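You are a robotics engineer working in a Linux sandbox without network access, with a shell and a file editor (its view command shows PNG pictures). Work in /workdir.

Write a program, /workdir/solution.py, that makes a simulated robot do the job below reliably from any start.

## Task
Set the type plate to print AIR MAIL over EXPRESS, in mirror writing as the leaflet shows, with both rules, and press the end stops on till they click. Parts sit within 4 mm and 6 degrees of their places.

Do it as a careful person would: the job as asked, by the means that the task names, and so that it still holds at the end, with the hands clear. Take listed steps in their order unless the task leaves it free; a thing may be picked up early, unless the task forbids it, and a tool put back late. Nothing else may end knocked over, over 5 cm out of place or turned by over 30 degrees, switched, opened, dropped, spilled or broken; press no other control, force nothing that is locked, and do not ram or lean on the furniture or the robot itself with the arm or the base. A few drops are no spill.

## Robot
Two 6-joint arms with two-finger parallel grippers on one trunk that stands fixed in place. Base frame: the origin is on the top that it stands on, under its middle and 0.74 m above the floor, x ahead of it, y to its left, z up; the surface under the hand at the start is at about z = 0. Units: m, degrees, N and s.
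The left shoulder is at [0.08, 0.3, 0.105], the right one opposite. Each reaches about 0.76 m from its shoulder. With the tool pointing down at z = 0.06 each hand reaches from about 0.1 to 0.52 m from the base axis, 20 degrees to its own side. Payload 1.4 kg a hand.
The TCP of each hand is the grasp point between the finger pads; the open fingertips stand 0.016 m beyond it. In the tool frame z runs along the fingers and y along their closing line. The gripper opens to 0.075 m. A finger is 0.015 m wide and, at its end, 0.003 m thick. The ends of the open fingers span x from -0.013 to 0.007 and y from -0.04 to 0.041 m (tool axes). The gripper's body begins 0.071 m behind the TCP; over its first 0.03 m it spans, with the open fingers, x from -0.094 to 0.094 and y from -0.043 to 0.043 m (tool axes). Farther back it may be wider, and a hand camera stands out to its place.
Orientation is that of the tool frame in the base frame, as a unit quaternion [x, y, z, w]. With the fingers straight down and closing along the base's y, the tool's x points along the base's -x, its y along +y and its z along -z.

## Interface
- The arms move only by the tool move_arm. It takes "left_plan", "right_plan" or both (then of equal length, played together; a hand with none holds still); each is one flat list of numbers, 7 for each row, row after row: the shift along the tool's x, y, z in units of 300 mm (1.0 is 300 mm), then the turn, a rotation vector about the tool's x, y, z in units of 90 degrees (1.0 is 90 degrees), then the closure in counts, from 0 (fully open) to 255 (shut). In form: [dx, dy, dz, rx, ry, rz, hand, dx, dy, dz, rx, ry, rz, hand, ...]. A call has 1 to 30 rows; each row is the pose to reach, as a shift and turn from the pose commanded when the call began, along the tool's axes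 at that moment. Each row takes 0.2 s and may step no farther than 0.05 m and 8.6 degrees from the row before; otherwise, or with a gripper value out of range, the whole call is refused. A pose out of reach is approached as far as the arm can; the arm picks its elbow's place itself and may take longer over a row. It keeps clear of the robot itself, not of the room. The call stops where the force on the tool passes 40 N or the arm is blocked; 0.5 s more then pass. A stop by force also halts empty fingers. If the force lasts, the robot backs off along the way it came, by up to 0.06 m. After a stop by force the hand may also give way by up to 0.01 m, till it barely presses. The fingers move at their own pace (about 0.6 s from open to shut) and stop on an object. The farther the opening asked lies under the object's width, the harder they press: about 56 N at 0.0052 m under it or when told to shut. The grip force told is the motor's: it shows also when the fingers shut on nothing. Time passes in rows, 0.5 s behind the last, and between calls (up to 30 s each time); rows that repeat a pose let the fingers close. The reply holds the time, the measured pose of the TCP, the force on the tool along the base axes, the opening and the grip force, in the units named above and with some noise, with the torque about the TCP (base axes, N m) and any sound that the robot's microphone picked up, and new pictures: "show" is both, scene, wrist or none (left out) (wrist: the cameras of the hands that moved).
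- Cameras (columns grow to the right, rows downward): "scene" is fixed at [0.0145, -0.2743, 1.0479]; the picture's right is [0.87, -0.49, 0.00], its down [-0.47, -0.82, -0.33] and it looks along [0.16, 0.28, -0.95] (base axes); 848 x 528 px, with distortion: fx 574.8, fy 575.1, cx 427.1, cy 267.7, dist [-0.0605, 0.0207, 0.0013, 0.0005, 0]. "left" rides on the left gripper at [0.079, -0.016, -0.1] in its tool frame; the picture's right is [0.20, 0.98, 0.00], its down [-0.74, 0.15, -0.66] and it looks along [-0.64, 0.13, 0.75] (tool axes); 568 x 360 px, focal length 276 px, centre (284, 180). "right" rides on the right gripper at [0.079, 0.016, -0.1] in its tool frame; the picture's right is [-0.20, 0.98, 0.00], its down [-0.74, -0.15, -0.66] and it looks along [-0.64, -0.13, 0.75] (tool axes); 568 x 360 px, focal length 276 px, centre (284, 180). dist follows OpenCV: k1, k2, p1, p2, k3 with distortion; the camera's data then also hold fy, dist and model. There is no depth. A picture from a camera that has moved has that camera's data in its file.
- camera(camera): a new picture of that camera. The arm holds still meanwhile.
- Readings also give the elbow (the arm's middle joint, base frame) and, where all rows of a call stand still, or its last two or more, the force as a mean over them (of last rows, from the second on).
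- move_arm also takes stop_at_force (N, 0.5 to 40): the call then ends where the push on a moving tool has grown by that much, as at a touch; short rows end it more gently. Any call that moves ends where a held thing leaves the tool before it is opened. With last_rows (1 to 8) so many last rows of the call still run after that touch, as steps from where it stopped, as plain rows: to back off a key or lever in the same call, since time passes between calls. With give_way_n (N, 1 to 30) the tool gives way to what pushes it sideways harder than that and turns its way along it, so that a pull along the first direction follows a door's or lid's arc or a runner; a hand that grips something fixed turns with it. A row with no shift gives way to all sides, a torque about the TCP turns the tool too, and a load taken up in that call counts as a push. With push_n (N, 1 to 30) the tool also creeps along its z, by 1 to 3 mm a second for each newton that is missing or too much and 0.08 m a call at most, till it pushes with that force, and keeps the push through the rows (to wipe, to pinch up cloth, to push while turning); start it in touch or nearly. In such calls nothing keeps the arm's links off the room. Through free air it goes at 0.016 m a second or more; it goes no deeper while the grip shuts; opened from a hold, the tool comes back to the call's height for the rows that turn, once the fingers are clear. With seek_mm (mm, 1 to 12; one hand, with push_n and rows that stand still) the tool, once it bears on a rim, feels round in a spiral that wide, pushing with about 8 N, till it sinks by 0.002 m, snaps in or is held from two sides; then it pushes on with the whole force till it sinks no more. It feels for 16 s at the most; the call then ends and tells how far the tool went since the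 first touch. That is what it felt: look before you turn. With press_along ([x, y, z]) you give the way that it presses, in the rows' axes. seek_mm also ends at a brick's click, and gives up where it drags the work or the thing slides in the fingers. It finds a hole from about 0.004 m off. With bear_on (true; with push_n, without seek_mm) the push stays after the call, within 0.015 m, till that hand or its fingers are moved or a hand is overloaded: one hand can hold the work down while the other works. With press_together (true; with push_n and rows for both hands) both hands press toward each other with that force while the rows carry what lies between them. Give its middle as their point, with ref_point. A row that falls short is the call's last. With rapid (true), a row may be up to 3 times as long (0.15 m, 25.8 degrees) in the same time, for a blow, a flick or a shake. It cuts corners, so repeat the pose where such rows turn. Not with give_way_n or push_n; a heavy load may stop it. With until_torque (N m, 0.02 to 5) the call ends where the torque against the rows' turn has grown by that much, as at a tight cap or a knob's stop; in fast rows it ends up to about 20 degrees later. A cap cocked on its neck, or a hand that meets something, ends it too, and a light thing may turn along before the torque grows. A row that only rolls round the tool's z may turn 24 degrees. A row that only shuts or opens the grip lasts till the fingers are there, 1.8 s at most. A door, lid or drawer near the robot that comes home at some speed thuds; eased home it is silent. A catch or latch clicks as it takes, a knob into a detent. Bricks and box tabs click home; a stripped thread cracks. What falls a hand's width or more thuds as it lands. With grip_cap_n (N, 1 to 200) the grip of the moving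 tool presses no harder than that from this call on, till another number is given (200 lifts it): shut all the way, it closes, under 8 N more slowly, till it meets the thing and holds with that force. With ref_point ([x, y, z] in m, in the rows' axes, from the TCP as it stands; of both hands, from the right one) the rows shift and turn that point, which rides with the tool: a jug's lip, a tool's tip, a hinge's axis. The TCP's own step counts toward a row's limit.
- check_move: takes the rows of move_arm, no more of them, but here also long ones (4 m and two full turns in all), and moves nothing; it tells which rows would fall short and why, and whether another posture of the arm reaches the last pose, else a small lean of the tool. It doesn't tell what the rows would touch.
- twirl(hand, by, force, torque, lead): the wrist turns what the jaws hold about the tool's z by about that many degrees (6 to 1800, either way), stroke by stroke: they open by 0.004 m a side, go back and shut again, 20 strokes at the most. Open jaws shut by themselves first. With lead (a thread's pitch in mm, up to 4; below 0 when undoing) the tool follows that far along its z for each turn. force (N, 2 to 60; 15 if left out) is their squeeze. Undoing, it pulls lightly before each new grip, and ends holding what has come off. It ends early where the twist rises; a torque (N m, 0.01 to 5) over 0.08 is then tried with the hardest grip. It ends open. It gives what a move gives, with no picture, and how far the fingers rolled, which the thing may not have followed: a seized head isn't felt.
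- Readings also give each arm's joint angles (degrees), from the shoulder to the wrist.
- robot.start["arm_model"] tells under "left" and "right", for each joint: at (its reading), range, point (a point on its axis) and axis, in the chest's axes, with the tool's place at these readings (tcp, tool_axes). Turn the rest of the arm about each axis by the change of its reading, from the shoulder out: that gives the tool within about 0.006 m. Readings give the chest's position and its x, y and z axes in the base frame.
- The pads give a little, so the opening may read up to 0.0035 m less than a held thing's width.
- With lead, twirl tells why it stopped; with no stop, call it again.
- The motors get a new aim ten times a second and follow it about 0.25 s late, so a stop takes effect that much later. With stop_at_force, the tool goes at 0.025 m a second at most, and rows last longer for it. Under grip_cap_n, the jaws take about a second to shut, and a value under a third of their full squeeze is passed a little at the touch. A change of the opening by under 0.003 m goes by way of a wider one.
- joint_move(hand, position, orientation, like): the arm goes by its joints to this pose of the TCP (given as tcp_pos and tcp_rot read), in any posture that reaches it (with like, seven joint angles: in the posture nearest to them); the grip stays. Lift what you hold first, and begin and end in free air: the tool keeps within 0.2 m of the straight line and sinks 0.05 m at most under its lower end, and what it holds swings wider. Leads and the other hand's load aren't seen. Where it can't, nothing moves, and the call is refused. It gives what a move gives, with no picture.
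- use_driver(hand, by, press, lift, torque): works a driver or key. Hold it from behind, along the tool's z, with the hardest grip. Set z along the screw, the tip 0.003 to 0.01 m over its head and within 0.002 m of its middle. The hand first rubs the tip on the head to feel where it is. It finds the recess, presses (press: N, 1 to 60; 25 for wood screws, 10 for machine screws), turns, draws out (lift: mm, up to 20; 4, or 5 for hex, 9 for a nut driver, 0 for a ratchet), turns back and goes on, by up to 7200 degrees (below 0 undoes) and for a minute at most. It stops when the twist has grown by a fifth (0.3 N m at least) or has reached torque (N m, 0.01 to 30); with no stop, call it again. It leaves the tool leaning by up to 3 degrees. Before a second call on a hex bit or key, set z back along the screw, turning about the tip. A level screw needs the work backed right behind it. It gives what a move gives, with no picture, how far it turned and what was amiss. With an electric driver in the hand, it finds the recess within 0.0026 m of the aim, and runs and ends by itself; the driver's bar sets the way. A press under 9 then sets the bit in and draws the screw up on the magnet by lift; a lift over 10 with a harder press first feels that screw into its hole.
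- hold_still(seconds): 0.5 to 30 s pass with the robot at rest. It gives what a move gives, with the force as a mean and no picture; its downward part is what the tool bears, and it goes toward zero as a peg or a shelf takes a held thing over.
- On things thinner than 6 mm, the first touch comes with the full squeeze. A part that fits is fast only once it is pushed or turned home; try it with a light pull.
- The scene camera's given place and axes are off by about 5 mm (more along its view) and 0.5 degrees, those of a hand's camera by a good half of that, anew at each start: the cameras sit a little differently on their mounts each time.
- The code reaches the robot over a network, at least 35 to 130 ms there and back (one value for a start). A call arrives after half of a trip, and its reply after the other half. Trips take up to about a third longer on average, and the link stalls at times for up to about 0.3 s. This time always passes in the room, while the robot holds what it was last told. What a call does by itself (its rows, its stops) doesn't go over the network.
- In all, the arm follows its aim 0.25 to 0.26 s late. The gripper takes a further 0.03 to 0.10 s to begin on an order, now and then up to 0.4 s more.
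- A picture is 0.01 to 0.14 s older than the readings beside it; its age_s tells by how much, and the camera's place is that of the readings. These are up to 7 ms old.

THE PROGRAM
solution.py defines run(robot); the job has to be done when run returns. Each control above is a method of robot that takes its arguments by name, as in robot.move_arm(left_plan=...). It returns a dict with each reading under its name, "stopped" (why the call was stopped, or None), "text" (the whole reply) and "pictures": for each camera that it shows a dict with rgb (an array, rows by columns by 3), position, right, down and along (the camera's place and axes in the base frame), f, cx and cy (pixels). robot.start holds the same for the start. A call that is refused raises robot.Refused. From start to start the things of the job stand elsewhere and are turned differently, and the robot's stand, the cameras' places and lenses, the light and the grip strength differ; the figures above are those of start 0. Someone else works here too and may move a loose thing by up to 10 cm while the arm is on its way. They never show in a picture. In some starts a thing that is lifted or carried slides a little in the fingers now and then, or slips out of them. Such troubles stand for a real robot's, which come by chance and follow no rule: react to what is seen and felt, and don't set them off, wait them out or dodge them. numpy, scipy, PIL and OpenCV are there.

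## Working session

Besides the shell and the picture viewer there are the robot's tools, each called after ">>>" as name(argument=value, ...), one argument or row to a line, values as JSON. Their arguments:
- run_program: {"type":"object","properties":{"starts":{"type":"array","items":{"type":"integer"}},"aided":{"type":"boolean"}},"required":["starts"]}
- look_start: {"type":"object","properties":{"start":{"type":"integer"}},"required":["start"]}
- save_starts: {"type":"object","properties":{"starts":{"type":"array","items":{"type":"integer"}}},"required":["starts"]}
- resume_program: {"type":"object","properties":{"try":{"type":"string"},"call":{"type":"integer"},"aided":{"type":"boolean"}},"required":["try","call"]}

Start 0 reads:
time_s: 0.0
left_tcp_pos: [0.3971, 0.2965, 0.1127]
left_tcp_rot: [0.0, 1.0, -0.003, -0.012]
left_wrist_force: [-0.6, 0.1, -0.6]
left_torque: [0.0, 0.01, 0.05]
left_opening: 0.075
left_grip_force: 0.0
left_joint angles: [0.4, 25.8, 0.0, 75.9, 79.8, 89.7, 0.4]
left_elbow: [0.195, 0.299, 0.343]
right_tcp_pos: [0.3954, -0.2968, 0.1217]
right_tcp_rot: [0.0, 1.0, 0.002, -0.021]
right_wrist_force: [0.2, -0.1, 0.1]
right_torque: [0.01, 0.04, 0.0]
right_opening: 0.075
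right_grip_force: 0.1
right_joint angles: [0.4, 26.5, 0.0, 73.0, 82.9, 89.8, 0.4]
right_elbow: [0.1982, -0.2989, 0.3411]
chest position: [-0.0, -0.0001, 0.105]
chest axes: [[1.0, 0.0, 0.0], [0.0, 1.0, 0.0], [0.0, 0.0, 1.0]]
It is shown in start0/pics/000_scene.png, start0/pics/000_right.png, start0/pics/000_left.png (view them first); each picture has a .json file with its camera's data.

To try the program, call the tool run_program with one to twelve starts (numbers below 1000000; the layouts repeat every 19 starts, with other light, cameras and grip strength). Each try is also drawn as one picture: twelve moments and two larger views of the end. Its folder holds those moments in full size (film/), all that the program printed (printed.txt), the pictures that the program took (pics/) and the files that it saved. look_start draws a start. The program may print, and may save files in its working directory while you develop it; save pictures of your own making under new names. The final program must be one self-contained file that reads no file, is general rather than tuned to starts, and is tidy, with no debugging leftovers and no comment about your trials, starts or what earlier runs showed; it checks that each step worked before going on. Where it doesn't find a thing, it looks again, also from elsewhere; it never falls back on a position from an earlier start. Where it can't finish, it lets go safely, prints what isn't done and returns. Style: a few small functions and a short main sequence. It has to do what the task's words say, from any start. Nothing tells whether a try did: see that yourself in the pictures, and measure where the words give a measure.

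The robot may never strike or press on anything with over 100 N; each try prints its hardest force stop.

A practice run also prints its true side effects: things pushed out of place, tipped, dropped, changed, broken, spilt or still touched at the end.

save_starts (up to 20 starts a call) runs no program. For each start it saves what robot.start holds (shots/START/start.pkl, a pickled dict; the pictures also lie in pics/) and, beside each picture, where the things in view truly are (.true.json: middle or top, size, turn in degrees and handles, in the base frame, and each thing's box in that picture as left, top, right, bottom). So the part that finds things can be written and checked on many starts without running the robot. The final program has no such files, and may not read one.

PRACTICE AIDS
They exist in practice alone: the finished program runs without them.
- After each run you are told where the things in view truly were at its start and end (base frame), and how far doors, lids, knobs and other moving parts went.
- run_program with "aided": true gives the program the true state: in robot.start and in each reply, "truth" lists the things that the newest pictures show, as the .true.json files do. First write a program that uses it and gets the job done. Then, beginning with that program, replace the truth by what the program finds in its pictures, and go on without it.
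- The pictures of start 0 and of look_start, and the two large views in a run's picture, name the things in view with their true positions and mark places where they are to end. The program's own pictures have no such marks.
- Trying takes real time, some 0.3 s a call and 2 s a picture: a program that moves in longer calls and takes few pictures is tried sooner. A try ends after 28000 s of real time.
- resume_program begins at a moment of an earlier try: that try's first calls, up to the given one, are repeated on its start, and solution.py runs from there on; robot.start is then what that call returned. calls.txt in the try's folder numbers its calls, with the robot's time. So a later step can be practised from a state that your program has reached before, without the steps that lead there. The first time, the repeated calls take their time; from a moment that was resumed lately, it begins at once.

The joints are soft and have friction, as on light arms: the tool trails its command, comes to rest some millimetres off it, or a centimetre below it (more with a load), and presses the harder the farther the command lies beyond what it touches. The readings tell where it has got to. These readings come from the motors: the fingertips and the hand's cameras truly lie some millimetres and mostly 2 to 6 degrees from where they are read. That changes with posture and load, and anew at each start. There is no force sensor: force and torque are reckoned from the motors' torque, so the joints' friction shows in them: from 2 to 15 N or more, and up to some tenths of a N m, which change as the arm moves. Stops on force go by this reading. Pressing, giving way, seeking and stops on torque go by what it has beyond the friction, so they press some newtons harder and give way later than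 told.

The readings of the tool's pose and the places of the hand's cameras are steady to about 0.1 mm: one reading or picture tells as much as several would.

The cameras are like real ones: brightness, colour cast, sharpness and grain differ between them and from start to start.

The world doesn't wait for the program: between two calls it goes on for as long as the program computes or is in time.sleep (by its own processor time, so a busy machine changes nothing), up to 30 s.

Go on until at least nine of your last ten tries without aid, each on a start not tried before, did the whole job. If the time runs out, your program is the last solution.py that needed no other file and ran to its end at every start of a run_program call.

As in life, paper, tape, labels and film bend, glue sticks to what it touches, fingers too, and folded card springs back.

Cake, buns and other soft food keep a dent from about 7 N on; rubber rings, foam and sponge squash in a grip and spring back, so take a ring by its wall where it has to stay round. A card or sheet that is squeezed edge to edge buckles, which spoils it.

```bash
cd /workdir; ls -laR . | head -50; cat start0/pics/*.json; nproc; free -g; python3 -c "import cv2, scipy, numpy; print(cv2.__version__, scipy.__version__, numpy.__version__)"
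```

```text
.:
total 16
drwxr-xr-x  4 agent agent 4096 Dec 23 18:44 .
drwxr-xr-x 22 root  root  4096 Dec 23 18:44 ..
drwxr-xr-x  2 agent agent 4096 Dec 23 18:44 pics
drwxr-xr-x  3 agent agent 4096 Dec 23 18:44 start0

./pics:
total 8
drwxr-xr-x 2 agent agent 4096 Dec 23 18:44 .
drwxr-xr-x 4 agent agent 4096 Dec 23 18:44 ..

./start0:
total 12
drwxr-xr-x 3 agent agent 4096 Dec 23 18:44 .
drwxr-xr-x 4 agent agent 4096 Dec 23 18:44 ..
drwxr-xr-x 2 agent agent 4096 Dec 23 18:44 pics

./start0/pics:
total 1092
drwxr-xr-x 2 agent agent   4096 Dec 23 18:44 .
drwxr-xr-x 3 agent agent   4096 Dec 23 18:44 ..
-rw-r--r-- 1 agent agent    198 Jan  1  1970 000_left.json
-rw-r--r-- 1 agent agent 238740 Jan  1  1970 000_left.png
-rw-r--r-- 1 agent agent    200 Jan  1  1970 000_right.json
-rw-r--r-- 1 agent agent 246858 Jan  1  1970 000_right.png
-rw-r--r-- 1 agent agent    277 Jan  1  1970 000_scene.json
-rw-r--r-- 1 agent agent 604518 Jan  1  1970 000_scene.png
{"position": [0.3206, 0.2803, 0.2157], "right": [-0.2012, 0.9796, 0.0006], "down": [0.7557, 0.1549, 0.6363], "along": [0.6232, 0.1285, -0.7714], "f": 275.9, "cx": 284.0, "cy": 180.0, "age_s": 0.029}{"position": [0.3212, -0.2807, 0.2247], "right": [0.2045, 0.9788, -0.0047], "down": [0.7662, -0.157, 0.6231], "along": [0.6092, -0.1311, -0.7821], "f": 275.9, "cx": 284.0, "cy": 180.0, "age_s": 0.044}{"position": [0.0145, -0.2743, 1.0479], "right": [0.8702, -0.4928, 0.0], "down": [-0.4658, -0.8226, -0.3262], "along": [0.1607, 0.2838, -0.9453], "f": 574.8, "cx": 427.1, "cy": 267.7, "fy": 575.1, "dist": [-0.0605, 0.0207, 0.0013, 0.0005, 0], "model": "radial", "age_s": 0.037}2
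               total        used        free      shared  buff/cache   available
Mem:               3           0           3           0           0           3
Swap:              0           0           0
4.12.0 1.16.1 2.3.5
```

View /workdir/start0/pics/000_scene.png

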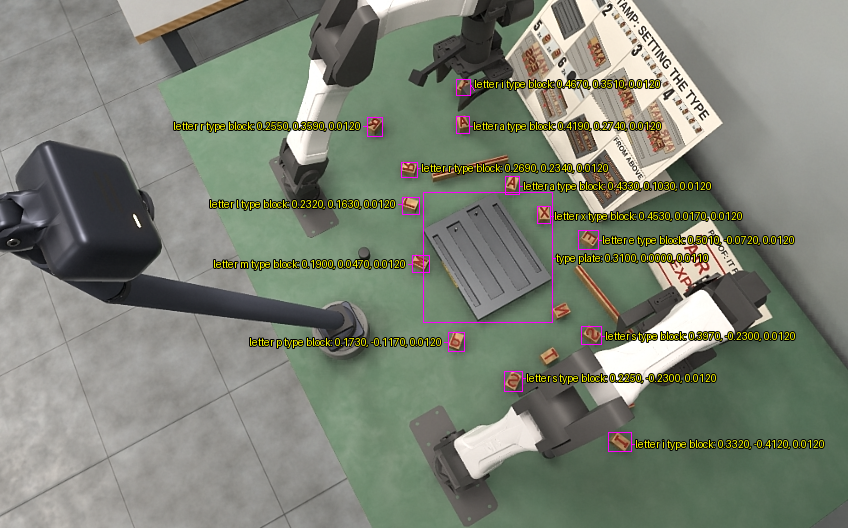

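View /workdir/start0/pics/000_right.png

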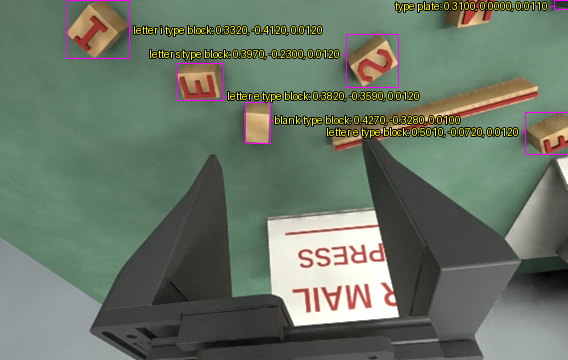

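View /workdir/start0/pics/000_left.png

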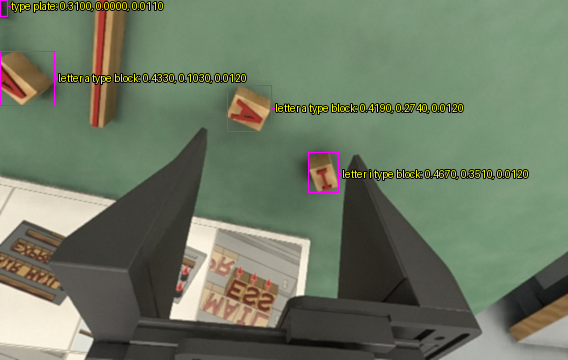

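>>> save_starts(
  starts=[0,1,2,3,4,5,6,7,8,9,10,11,12,13,14,15,16,17,18],
)

```text
shots/0: start.pkl, pics/000_scene.true.json, pics/000_right.true.json, pics/000_left.true.json
shots/1: start.pkl, pics/000_scene.true.json, pics/000_right.true.json, pics/000_left.true.json
shots/2: start.pkl, pics/000_scene.true.json, pics/000_right.true.json, pics/000_left.true.json
shots/3: start.pkl, pics/000_scene.true.json, pics/000_right.true.json, pics/000_left.true.json
shots/4: start.pkl, pics/000_scene.true.json, pics/000_right.true.json, pics/000_left.true.json
shots/5: start.pkl, pics/000_scene.true.json, pics/000_right.true.json, pics/000_left.true.json
shots/6: start.pkl, pics/000_scene.true.json, pics/000_right.true.json, pics/000_left.true.json
shots/7: start.pkl, pics/000_scene.true.json, pics/000_right.true.json, pics/000_left.true.json
shots/8: start.pkl, pics/000_scene.true.json, pics/000_right.true.json, pics/000_left.true.json
shots/9: start.pkl, pics/000_scene.true.json, pics/000_right.true.json, pics/000_left.true.json
shots/10: start.pkl, pics/000_scene.true.json, pics/000_right.true.json, pics/000_left.true.json
shots/11: start.pkl, pics/000_scene.true.json, pics/000_right.true.json, pics/000_left.true.json
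shots/12: start.pkl, pics/000_scene.true.json, pics/000_right.true.json, pics/000_left.true.json
shots/13: start.pkl, pics/000_scene.true.json, pics/000_right.true.json, pics/000_left.true.json
shots/14: start.pkl, pics/000_scene.true.json, pics/000_right.true.json, pics/000_left.true.json
shots/15: start.pkl, pics/000_scene.true.json, pics/000_right.true.json, pics/000_left.true.json
shots/16: start.pkl, pics/000_scene.true.json, pics/000_right.true.json, pics/000_left.true.json
shots/17: start.pkl, pics/000_scene.true.json, pics/000_right.true.json, pics/000_left.true.json
shots/18: start.pkl, pics/000_scene.true.json, pics/000_right.true.json, pics/000_left.true.json
```

>>> look_start(
  start=1,
)

```text
time_s: 0.0
left_tcp_pos: [0.398, 0.2962, 0.109]
left_tcp_rot: [0.0, 1.0, -0.003, -0.01]
left_wrist_force: [0.6, -0.2, -0.1]
left_torque: [0.01, 0.02, 0.03]
left_opening: 0.075
left_grip_force: 0.1
left_joint angles: [0.4, 25.8, 0.0, 76.7, 78.7, 89.7, 0.4]
left_elbow: [0.1949, 0.2988, 0.343]
right_tcp_pos: [0.3947, -0.2965, 0.1206]
right_tcp_rot: [-0.001, 1.0, 0.002, -0.022]
right_wrist_force: [1.0, 0.3, 0.0]
right_torque: [0.0, 0.02, -0.01]
right_opening: 0.075
right_grip_force: 0.1
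right_joint angles: [0.5, 26.5, 0.0, 73.3, 82.7, 89.8, 0.3]
right_elbow: [0.1981, -0.2991, 0.3411]
chest position: [0.0, -0.0001, 0.105]
chest axes: [[1.0, 0.0, 0.0], [0.0, 1.0, 0.0], [0.0, 0.0, 1.0]]
pictures: runs/002_start1/pics/000_scene.png, runs/002_start1/pics/000_right.png, runs/002_start1/pics/000_left.png
```

```bash
cd /workdir; ls shots/0 shots/0/pics; cat shots/0/pics/000_scene.true.json; echo; cat shots/0/pics/000_right.true.json; python3 -c "
import pickle
d=pickle.load(open('shots/0/start.pkl','rb'))
for k,v in d.items():
    if k=='pictures':
        for n,p in v.items(): print(n,{a:(b.shape if a=='rgb' else b) for a,b in p.items()})
    else: print(k,v)
"
```

```text
shots/0:
pics
start.pkl

shots/0/pics:
000_left.json
000_left.png
000_left.true.json
000_right.json
000_right.png
000_right.true.json
000_scene.json
000_scene.png
000_scene.true.json
{"time_s": 0.0, "things": [{"name": "type plate", "centre": [0.31, 0.0, 0.011], "size": [0.208, 0.164, 0.021], "yaw": -90.0, "tilt": 0, "foot_top_z": [0.0, 0.021], "box": [423, 192, 552, 322]}, {"name": "letter a type block", "centre": [0.433, 0.103, 0.012], "size": [0.02, 0.028, 0.023], "yaw": -48.0, "tilt": 0, "foot_top_z": [0.0, 0.023], "box": [505, 176, 519, 194]}, {"name": "letter i type block", "centre": [0.332, -0.412, 0.012], "size": [0.02, 0.028, 0.023], "yaw": 22.0, "tilt": 0, "foot_top_z": [0.0, 0.023], "box": [608, 432, 631, 451]}, {"name": "letter r type block", "centre": [0.269, 0.234, 0.012], "size": [0.02, 0.028, 0.023], "yaw": -133.0, "tilt": 0, "foot_top_z": [0.0, 0.023], "box": [401, 162, 417, 177]}, {"name": "blank type block", "centre": [0.427, -0.328, 0.01], "size": [0.02, 0.028, 0.02], "yaw": 73.0, "tilt": 0, "foot_top_z": [0.0, 0.02]}, {"name": "letter m type block", "centre": [0.19, 0.047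, 0.012], "size": [0.02, 0.028, 0.023], "yaw": 34.0, "tilt": 0, "foot_top_z": [0.0, 0.023], "box": [412, 255, 429, 272]}, {"name": "letter a type block", "centre": [0.419, 0.274, 0.012], "size": [0.02, 0.028, 0.023], "yaw": -14.0, "tilt": 0, "foot_top_z": [0.0, 0.023], "box": [456, 116, 469, 133]}, {"name": "letter i type block", "centre": [0.467, 0.351, 0.012], "size": [0.02, 0.028, 0.023], "yaw": -58.0, "tilt": 0, "foot_top_z": [0.0, 0.023], "box": [456, 79, 470, 95]}, {"name": "letter l type block", "centre": [0.232, 0.163, 0.012], "size": [0.02, 0.028, 0.023], "yaw": -139.0, "tilt": 0, "foot_top_z": [0.0, 0.023], "box": [402, 197, 419, 214]}, {"name": "letter e type block", "centre": [0.382, -0.359, 0.012], "size": [0.02, 0.028, 0.023], "yaw": -10.0, "tilt": 0, "foot_top_z": [0.0, 0.023]}, {"name": "letter x type block", "centre": [0.453, 0.017, 0.012], "size": [0.02, 0.028, 0.023], "yaw": 150.0, "tilt": 0, "foot_top_z": [0.0, 0.023], "box": [537, 206, 550, 223]}, {"name": "letter p type block", "centre": [0.173, -0.117, 0.012], "size": [0.02, 0.028, 0.023], "yaw": 129.0, "tilt": 0, "foot_top_z": [0.0, 0.023], "box": [448, 332, 464, 351]}, {"name": "letter r type block", "centre": [0.255, 0.359, 0.012], "size": [0.02, 0.028, 0.023], "yaw": -62.0, "tilt": 0, "foot_top_z": [0.0, 0.023], "box": [367, 117, 382, 136]}, {"name": "letter e type block", "centre": [0.501, -0.072, 0.012], "size": [0.02, 0.028, 0.023], "yaw": 25.0, "tilt": 0, "foot_top_z": [0.0, 0.023], "box": [578, 230, 598, 249]}, {"name": "letter s type block", "centre": [0.225, -0.23, 0.012], "size": [0.02, 0.028, 0.023], "yaw": 123.0, "tilt": 0, "foot_top_z": [0.0, 0.023], "box": [504, 371, 522, 391]}, {"name": "letter s type block", "centre": [0.397, -0.23, 0.012], "size": [0.02, 0.028, 0.023], "yaw": 25.0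, "tilt": 0, "foot_top_z": [0.0, 0.023], "box": [581, 326, 601, 344]}]}
{"time_s": 0.0, "things": [{"name": "type plate", "centre": [0.31, 0.0, 0.011], "size": [0.208, 0.164, 0.021], "yaw": -90.0, "tilt": 0, "foot_top_z": [0.0, 0.021], "box": [554, 0, 568, 9]}, {"name": "letter a type block", "centre": [0.433, 0.103, 0.012], "size": [0.02, 0.028, 0.023], "yaw": -48.0, "tilt": 0, "foot_top_z": [0.0, 0.023]}, {"name": "letter i type block", "centre": [0.332, -0.412, 0.012], "size": [0.02, 0.028, 0.023], "yaw": 22.0, "tilt": 0, "foot_top_z": [0.0, 0.023], "box": [67, 0, 129, 58]}, {"name": "letter r type block", "centre": [0.269, 0.234, 0.012], "size": [0.02, 0.028, 0.023], "yaw": -133.0, "tilt": 0, "foot_top_z": [0.0, 0.023]}, {"name": "blank type block", "centre": [0.427, -0.328, 0.01], "size": [0.02, 0.028, 0.02], "yaw": 73.0, "tilt": 0, "foot_top_z": [0.0, 0.02], "box": [245, 102, 270, 143]}, {"name": "letter m type block", "centre": [0.19, 0.047, 0.012], "size": [0.02, 0.028, 0.023], "yaw": 34.0, "tilt": 0, "foot_top_z": [0.0, 0.023]}, {"name": "letter a type block", "centre": [0.419, 0.274, 0.012], "size": [0.02, 0.028, 0.023], "yaw": -14.0, "tilt": 0, "foot_top_z": [0.0, 0.023]}, {"name": "letter i type block", "centre": [0.467, 0.351, 0.012], "size": [0.02, 0.028, 0.023], "yaw": -58.0, "tilt": 0, "foot_top_z": [0.0, 0.023]}, {"name": "letter l type block", "centre": [0.232, 0.163, 0.012], "size": [0.02, 0.028, 0.023], "yaw": -139.0, "tilt": 0, "foot_top_z": [0.0, 0.023]}, {"name": "letter e type block", "centre": [0.382, -0.359, 0.012], "size": [0.02, 0.028, 0.023], "yaw": -10.0, "tilt": 0, "foot_top_z": [0.0, 0.023], "box": [177, 63, 223, 100]}, {"name": "letter x type block", "centre": [0.453, 0.017, 0.012], "size": [0.02, 0.028, 0.023], "yaw": 150.0, "tilt": 0, "foot_top_z":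 [0.0, 0.023]}, {"name": "letter p type block", "centre": [0.173, -0.117, 0.012], "size": [0.02, 0.028, 0.023], "yaw": 129.0, "tilt": 0, "foot_top_z": [0.0, 0.023]}, {"name": "letter r type block", "centre": [0.255, 0.359, 0.012], "size": [0.02, 0.028, 0.023], "yaw": -62.0, "tilt": 0, "foot_top_z": [0.0, 0.023]}, {"name": "letter e type block", "centre": [0.501, -0.072, 0.012], "size": [0.02, 0.028, 0.023], "yaw": 25.0, "tilt": 0, "foot_top_z": [0.0, 0.023], "box": [525, 112, 568, 154]}, {"name": "letter s type block", "centre": [0.225, -0.23, 0.012], "size": [0.02, 0.028, 0.023], "yaw": 123.0, "tilt": 0, "foot_top_z": [0.0, 0.023]}, {"name": "letter s type block", "centre": [0.397, -0.23, 0.012], "size": [0.02, 0.028, 0.023], "yaw": 25.0, "tilt": 0, "foot_top_z": [0.0, 0.023], "box": [346, 34, 398, 87]}]}stopped None
text time_s: 0.0
left_tcp_pos: [0.3971, 0.2965, 0.1127]
left_tcp_rot: [0.0, 1.0, -0.003, -0.012]
left_wrist_force: [-0.6, 0.1, -0.6]
left_torque: [0.0, 0.01, 0.05]
left_opening: 0.075
left_grip_force: 0.0
left_joint angles: [0.4, 25.8, 0.0, 75.9, 79.8, 89.7, 0.4]
left_elbow: [0.195, 0.299, 0.343]
right_tcp_pos: [0.3954, -0.2968, 0.1217]
right_tcp_rot: [0.0, 1.0, 0.002, -0.021]
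right_wrist_force: [0.2, -0.1, 0.1]
right_torque: [0.01, 0.04, 0.0]
right_opening: 0.075
right_grip_force: 0.1
right_joint angles: [0.4, 26.5, 0.0, 73.0, 82.9, 89.8, 0.4]
right_elbow: [0.1982, -0.2989, 0.3411]
chest position: [-0.0, -0.0001, 0.105]
chest axes: [[1.0, 0.0, 0.0], [0.0, 1.0, 0.0], [0.0, 0.0, 1.0]]
time_s 0.0
left_tcp_pos [0.3971, 0.2965, 0.1127]
left_tcp_rot [0.0, 1.0, -0.003, -0.012]
left_wrist_force [-0.6, 0.1, -0.6]
left_torque [0.0, 0.01, 0.05]
left_opening 0.075
left_grip_force 0.0
left_joint angles [0.4, 25.8, 0.0, 75.9, 79.8, 89.7, 0.4]
left_elbow [0.195, 0.299, 0.343]
right_tcp_pos [0.3954, -0.2968, 0.1217]
right_tcp_rot [0.0, 1.0, 0.002, -0.021]
right_wrist_force [0.2, -0.1, 0.1]
right_torque [0.01, 0.04, 0.0]
right_opening 0.075
right_grip_force 0.1
right_joint angles [0.4, 26.5, 0.0, 73.0, 82.9, 89.8, 0.4]
right_elbow [0.1982, -0.2989, 0.3411]
chest position [-0.0, -0.0001, 0.105]
chest axes [[1.0, 0.0, 0.0], [0.0, 1.0, 0.0], [0.0, 0.0, 1.0]]
scene {'position': array([ 0.0145, -0.2743,  1.0479]), 'right': array([ 0.8702, -0.4928,  0.    ]), 'down': array([-0.4658, -0.8226, -0.3262]), 'along': array([ 0.1607,  0.2838, -0.9453]), 'f': 574.8, 'cx': 427.1, 'cy': 267.7, 'fy': 575.1, 'dist': array([-0.0605,  0.0207,  0.0013,  0.0005,  0.    ]), 'model': 'radial', 'age_s': 0.037, 'rgb': (528, 848, 3)}
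right {'position': array([ 0.3212, -0.2807,  0.2247]), 'right': array([ 0.2045,  0.9788, -0.0047]), 'down': array([ 0.7662, -0.157 ,  0.6231]), 'along': array([ 0.6092, -0.1311, -0.7821]), 'f': 275.9, 'cx': 284.0, 'cy': 180.0, 'age_s': 0.044, 'rgb': (360, 568, 3)}
left {'position': array([0.3206, 0.2803, 0.2157]), 'right': array([-2.012e-01,  9.796e-01,  6.000e-04]), 'down': array([0.7557, 0.1549, 0.6363]), 'along': array([ 0.6232,  0.1285, -0.7714]), 'f': 275.9, 'cx': 284.0, 'cy': 180.0, 'age_s': 0.029, 'rgb': (360, 568, 3)}
arm_model {'left': {'at': [0.39, 25.82, 0.0, 75.85, 79.76, 89.69, 0.36], 'range': [[-148.0, 173.0], [-88.0, 118.0], [0.0, 0.0], [2.0, 175.0], [-88.0, 88.0], [2.0, 178.0], [-118.0, 118.0]], 'point': [[0.06, 0.3, -0.0409], [0.08, 0.2998, 0.0], [0.08, 0.2998, 0.0], [0.195, 0.2991, 0.2377], [0.4471, 0.2974, 0.2468], [0.4847, 0.2971, 0.1719], [0.4443, 0.2972, 0.1376]], 'axis': [[0.0, 0.0, -1.0], [0.0068, 1.0, 0.0], [0.0, 0.0, 0.0], [0.0068, 1.0, 0.0], [0.0068, 1.0, 0.0], [0.9997, -0.0068, -0.025], [0.0251, 0.0052, 0.9997]], 'slides': [False, False, False, False, False, False, False], 'tcp': [0.3971, 0.2966, 0.0077], 'tool_axes': [[-0.9997, 0.0005, 0.0251], [0.0004, 1.0, -0.0052], [-0.0251, -0.0052, -0.9997]]}, 'right': {'at': [0.39, 26.52, 0.0, 73.02, 82.89, 89.75, 0.41], 'range': [[-148.0, 173.0], [-88.0, 118.0], [0.0, 0.0], [2.0, 175.0], [-88.0, 88.0], [2.0, 178.0], [-118.0, 118.0]], 'point': [[0.06, -0.3, -0.0409], [0.08, -0.2998, 0.0], [0.08, -0.2998, 0.0], [0.1979, -0.299, 0.2363], [0.4494, -0.2973, 0.2548], [0.4857, -0.2971, 0.1792], [0.4448, -0.2972, 0.1456]], 'axis': [[0.0, 0.0, 1.0], [-0.0068, 1.0, 0.0], [0.0, 0.0, 0.0], [-0.0068, 1.0, 0.0], [-0.0068, 1.0, 0.0], [-0.9991, -0.0068, 0.0424], [-0.0424, 0.0041, -0.9991]], 'slides': [False, False, False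, False, False, False, False], 'tcp': [0.3953, -0.2967, 0.0166], 'tool_axes': [[-0.9991, 0.0003, 0.0424], [0.0005, 1.0, 0.0041], [-0.0424, 0.0041, -0.9991]]}}
```

View /workdir/runs/002_start1/pics/000_scene.png

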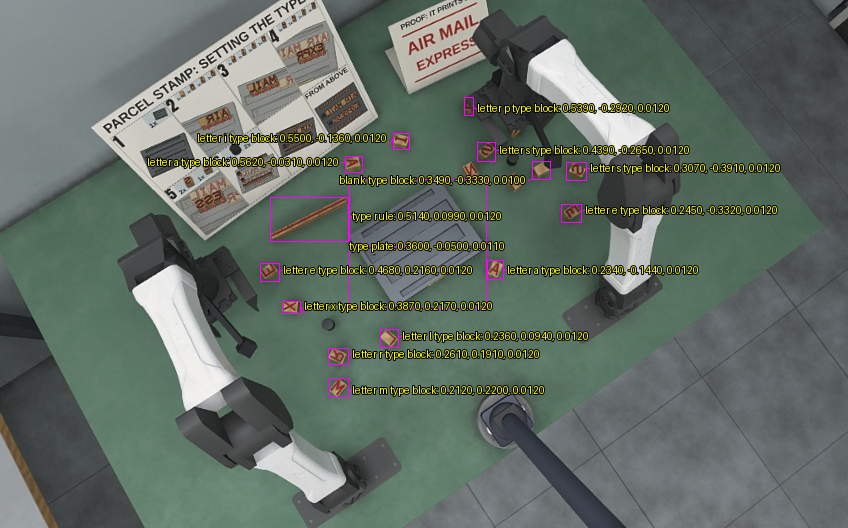

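```bash
cd /workdir; mkdir -p v; python3 -c "
import pickle,cv2,numpy as np
ims=[]
for s in range(19):
    d=pickle.load(open(f'shots/{s}/start.pkl','rb'))
    p=d['pictures']['scene']
    print(s,p['position'],p['along'],p['f'],p['rgb'].shape,p.get('dist'), d['pictures']['left']['f'], d['pictures']['left']['rgb'].shape,d['left_tcp_pos'],d['right_tcp_pos'], d['chest position'])
    im=p['rgb'][:,:,::-1].copy()
    cv2.putText(im,str(s),(10,30),0,1,(0,255,255),2)
    ims.append(im)
for k in range(0,19,4):
    g=ims[k:k+4]
    while len(g)<4: g.append(np.zeros_like(g[0]))
    cv2.imwrite(f'v/sc{k}.png',np.vstack([np.hstack(g[:2]),np.hstack(g[2:])]))
im=ims[1][0:260,80:400]
cv2.imwrite('v/leaf1.png',cv2.resize(im,None,fx=4,fy=4,interpolation=cv2.INTER_CUBIC))
"; python3 -c "
import json
for s in range(19):
    t=json.load(open(f'/workdir/shots/{s}/pics/000_scene.true.json'))['things']
    print(s,len(t),[(x['name'],x['centre'],x['yaw'],x['size']) for x in t if 'type block' not in x['name']])
"
```

```text
0 [ 0.0145 -0.2743  1.0479] [ 0.1607  0.2838 -0.9453] 574.8 (528, 848, 3) [-0.0605  0.0207  0.0013  0.0005  0.    ] 275.9 (360, 568, 3) [0.3971, 0.2965, 0.1127] [0.3954, -0.2968, 0.1217] [-0.0, -0.0001, 0.105]
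1 [0.1429 0.0829 1.0888] [ 0.1441 -0.0939 -0.9851] 576.5 (528, 848, 3) [-0.0605  0.0207  0.0013  0.0005  0.    ] 275.9 (360, 568, 3) [0.398, 0.2962, 0.109] [0.3947, -0.2965, 0.1206] [0.0, -0.0001, 0.105]
2 [-0.0089  0.9553  1.0284] [ 0.2237 -0.6871 -0.6913] 668.2 (528, 848, 3) [-0.0605  0.0207  0.0013  0.0005  0.    ] 275.9 (360, 568, 3) [0.397, 0.2964, 0.1093] [0.3976, -0.2965, 0.1173] [0.0001, 0.0001, 0.105]
3 [0.0624 0.145  1.0288] [ 0.2682 -0.1258 -0.9551] 443.4 (528, 848, 3) [-0.0605  0.0207  0.0013  0.0005  0.    ] 275.9 (360, 568, 3) [0.397, 0.2967, 0.1093] [0.3978, -0.297, 0.1176] [0.0, 0.0, 0.1051]
4 [-0.0715 -0.3146  1.393 ] [ 0.2164  0.2271 -0.9495] 668.2 (528, 848, 3) [-0.0605  0.0207  0.0013  0.0005  0.    ] 275.9 (360, 568, 3) [0.3966, 0.2967, 0.1075] [0.3985, -0.2967, 0.1165] [0.0, 0.0, 0.1051]
5 [0.0226 0.226  1.0649] [ 0.1873 -0.2283 -0.9554] 601.0 (528, 848, 3) [-0.0605  0.0207  0.0013  0.0005  0.    ] 275.9 (360, 568, 3) [0.3979, 0.2967, 0.1255] [0.4, -0.2974, 0.1264] [0.0001, 0.0001, 0.1048]
6 [ 0.1183 -0.307   1.1412] [ 0.1597  0.0258 -0.9868] 540.0 (528, 848, 3) [-0.0605  0.0207  0.0013  0.0005  0.    ] 275.9 (360, 568, 3) [0.3051, 0.2969, 0.1394] [0.188, -0.6287, 0.1165] [-0.0002, 0.0, 0.105]
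7 [0.0812 0.145  1.0286] [ 0.239  -0.1602 -0.9577] 639.0 (528, 848, 3) [-0.0605  0.0207  0.0013  0.0005  0.    ] 275.9 (360, 568, 3) [0.3979, 0.2966, 0.1101] [0.3977, -0.2964, 0.1178] [0.0002, 0.0, 0.105]
8 [0.1702 0.0744 1.0583] [ 0.143  -0.0805 -0.9864] 426.7 (528, 848, 3) [-0.0605  0.0207  0.0013  0.0005  0.    ] 275.9 (360, 568, 3) [0.3977, 0.2967, 0.1101] [0.3971, -0.2974, 0.1185] [0.0002, 0.0001, 0.105]
9 [0.0816 0.0466 1.1102] [ 0.2864  0.0882 -0.954 ] 566.0 (528, 848, 3) [-0.0605  0.0207  0.0013  0.0005  0.    ] 275.9 (360, 568, 3) [0.187, 0.6285, 0.1094] [0.3972, -0.2965, 0.1191] [-0.0, -0.0, 0.105]
10 [ 0.0658 -0.0324  1.0326] [ 0.2835  0.061  -0.957 ] 624.8 (528, 848, 3) [-0.0605  0.0207  0.0013  0.0005  0.    ] 275.9 (360, 568, 3) [0.3974, 0.2963, 0.1085] [0.3982, -0.2965, 0.1165] [0.0001, 0.0001, 0.105]
11 [ 0.1428 -0.5281  1.3685] [ 0.2133  0.2831 -0.9351] 668.2 (528, 848, 3) [-0.0605  0.0207  0.0013  0.0005  0.    ] 275.9 (360, 568, 3) [0.3054, 0.2968, 0.1324] [0.3979, -0.297, 0.1174] [0.0001, -0.0001, 0.105]
12 [-0.0104 -0.1044  1.0491] [ 0.357   0.0983 -0.9289] 559.8 (528, 848, 3) [-0.0605  0.0207  0.0013  0.0005  0.    ] 275.9 (360, 568, 3) [0.3964, 0.2969, 0.1081] [0.3981, -0.2964, 0.1164] [0.0002, 0.0001, 0.105]
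13 [ 0.1177 -0.1909  1.1385] [ 0.1868  0.0041 -0.9824] 613.8 (528, 848, 3) [-0.0605  0.0207  0.0013  0.0005  0.    ] 275.9 (360, 568, 3) [0.3982, 0.297, 0.1103] [0.3968, -0.2965, 0.1189] [0.0, -0.0, 0.105]
14 [ 0.2391 -0.4024  1.082 ] [ 0.1727  0.2393 -0.9555] 668.2 (528, 848, 3) [-0.0605  0.0207  0.0013  0.0005  0.    ] 275.9 (360, 568, 3) [0.3056, 0.2971, 0.1327] [0.3974, -0.2965, 0.1182] [0.0, -0.0, 0.105]
15 [ 0.0998 -0.0891  1.161 ] [ 0.0992 -0.121  -0.9877] 494.5 (528, 848, 3) [-0.0605  0.0207  0.0013  0.0005  0.    ] 275.9 (360, 568, 3) [0.3958, 0.2966, 0.1026] [0.3977, -0.2972, 0.1163] [-0.0, -0.0, 0.105]
16 [-0.2561 -0.266   0.7106] [ 0.717   0.2746 -0.6408] 563.5 (528, 848, 3) [-0.0605  0.0207  0.0013  0.0005  0.    ] 275.9 (360, 568, 3) [0.3969, 0.2973, 0.1098] [0.3982, -0.2974, 0.1174] [0.0, -0.0001, 0.1049]
17 [0.1736 0.1624 1.107 ] [ 0.1772 -0.1473 -0.9731] 668.2 (528, 848, 3) [-0.0605  0.0207  0.0013  0.0005  0.    ] 275.9 (360, 568, 3) [0.3964, 0.2966, 0.103] [0.398, -0.2963, 0.1171] [-0.0002, 0.0, 0.105]
18 [ 0.3918 -0.4059  1.0685] [ 0.0174  0.1907 -0.9815] 436.8 (528, 848, 3) [-0.0605  0.0207  0.0013  0.0005  0.    ] 275.9 (360, 568, 3) [0.3058, 0.2969, 0.1242] [0.3972, -0.2969, 0.1183] [0.0, 0.0, 0.1048]
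0 16 [('type plate', [0.31, 0.0, 0.011], -90.0, [0.208, 0.164, 0.021])]
1 16 [('type plate', [0.36, -0.05, 0.011], -90.0, [0.208, 0.164, 0.021]), ('type rule', [0.514, 0.099, 0.012], -96.0, [0.16, 0.01, 0.023])]
2 16 [('type plate', [0.31, 0.0, 0.011], -90.0, [0.208, 0.164, 0.021]), ('type rule', [0.437, 0.329, 0.012], -104.0, [0.16, 0.01, 0.023])]
3 16 [('type plate', [0.36, -0.05, 0.011], -90.0, [0.208, 0.164, 0.021])]
4 16 [('type plate', [0.31, 0.0, 0.011], -90.0, [0.208, 0.164, 0.021]), ('type rule', [0.519, 0.058, 0.012], 82.0, [0.16, 0.01, 0.023])]
5 16 [('type plate', [0.31, 0.0, 0.011], -90.0, [0.208, 0.164, 0.021])]
6 16 [('type plate', [0.396, -0.24, 0.011], -45.0, [0.208, 0.164, 0.021])]
7 16 [('type plate', [0.327, -0.038, 0.011], -78.0, [0.208, 0.164, 0.021])]
8 16 [('type plate', [0.36, -0.05, 0.011], -90.0, [0.208, 0.164, 0.021])]
9 16 [('type plate', [0.36, 0.25, 0.011], -90.0, [0.208, 0.164, 0.021])]
10 16 [('type plate', [0.31, 0.0, 0.011], -90.0, [0.208, 0.164, 0.021])]
11 16 [('type plate', [0.431, -0.205, 0.011], -45.0, [0.208, 0.164, 0.021])]
12 16 [('type plate', [0.36, 0.05, 0.011], -90.0, [0.208, 0.164, 0.021])]
13 16 [('type plate', [0.389, -0.12, 0.011], 178.0, [0.208, 0.164, 0.021]), ('type rule', [0.445, 0.109, 0.012], -60.0, [0.16, 0.01, 0.023])]
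14 16 [('type plate', [0.431, -0.205, 0.011], -45.0, [0.208, 0.164, 0.021]), ('type rule', [0.413, 0.057, 0.012], -24.0, [0.16, 0.01, 0.023])]
15 16 [('type plate', [0.36, -0.25, 0.011], -90.0, [0.208, 0.164, 0.021]), ('type rule', [0.144, -0.091, 0.012], 144.0, [0.16, 0.01, 0.023])]
16 16 [('type plate', [0.49, 0.032, 0.011], 91.0, [0.208, 0.164, 0.021])]
17 16 [('type plate', [0.253, -0.096, 0.011], 88.0, [0.208, 0.164, 0.021]), ('type rule', [0.499, 0.314, 0.012], -162.0, [0.16, 0.01, 0.023])]
18 16 [('type plate', [0.431, -0.205, 0.011], -45.0, [0.208, 0.164, 0.021]), ('type rule', [0.153, -0.264, 0.012], 123.0, [0.16, 0.01, 0.023])]
```

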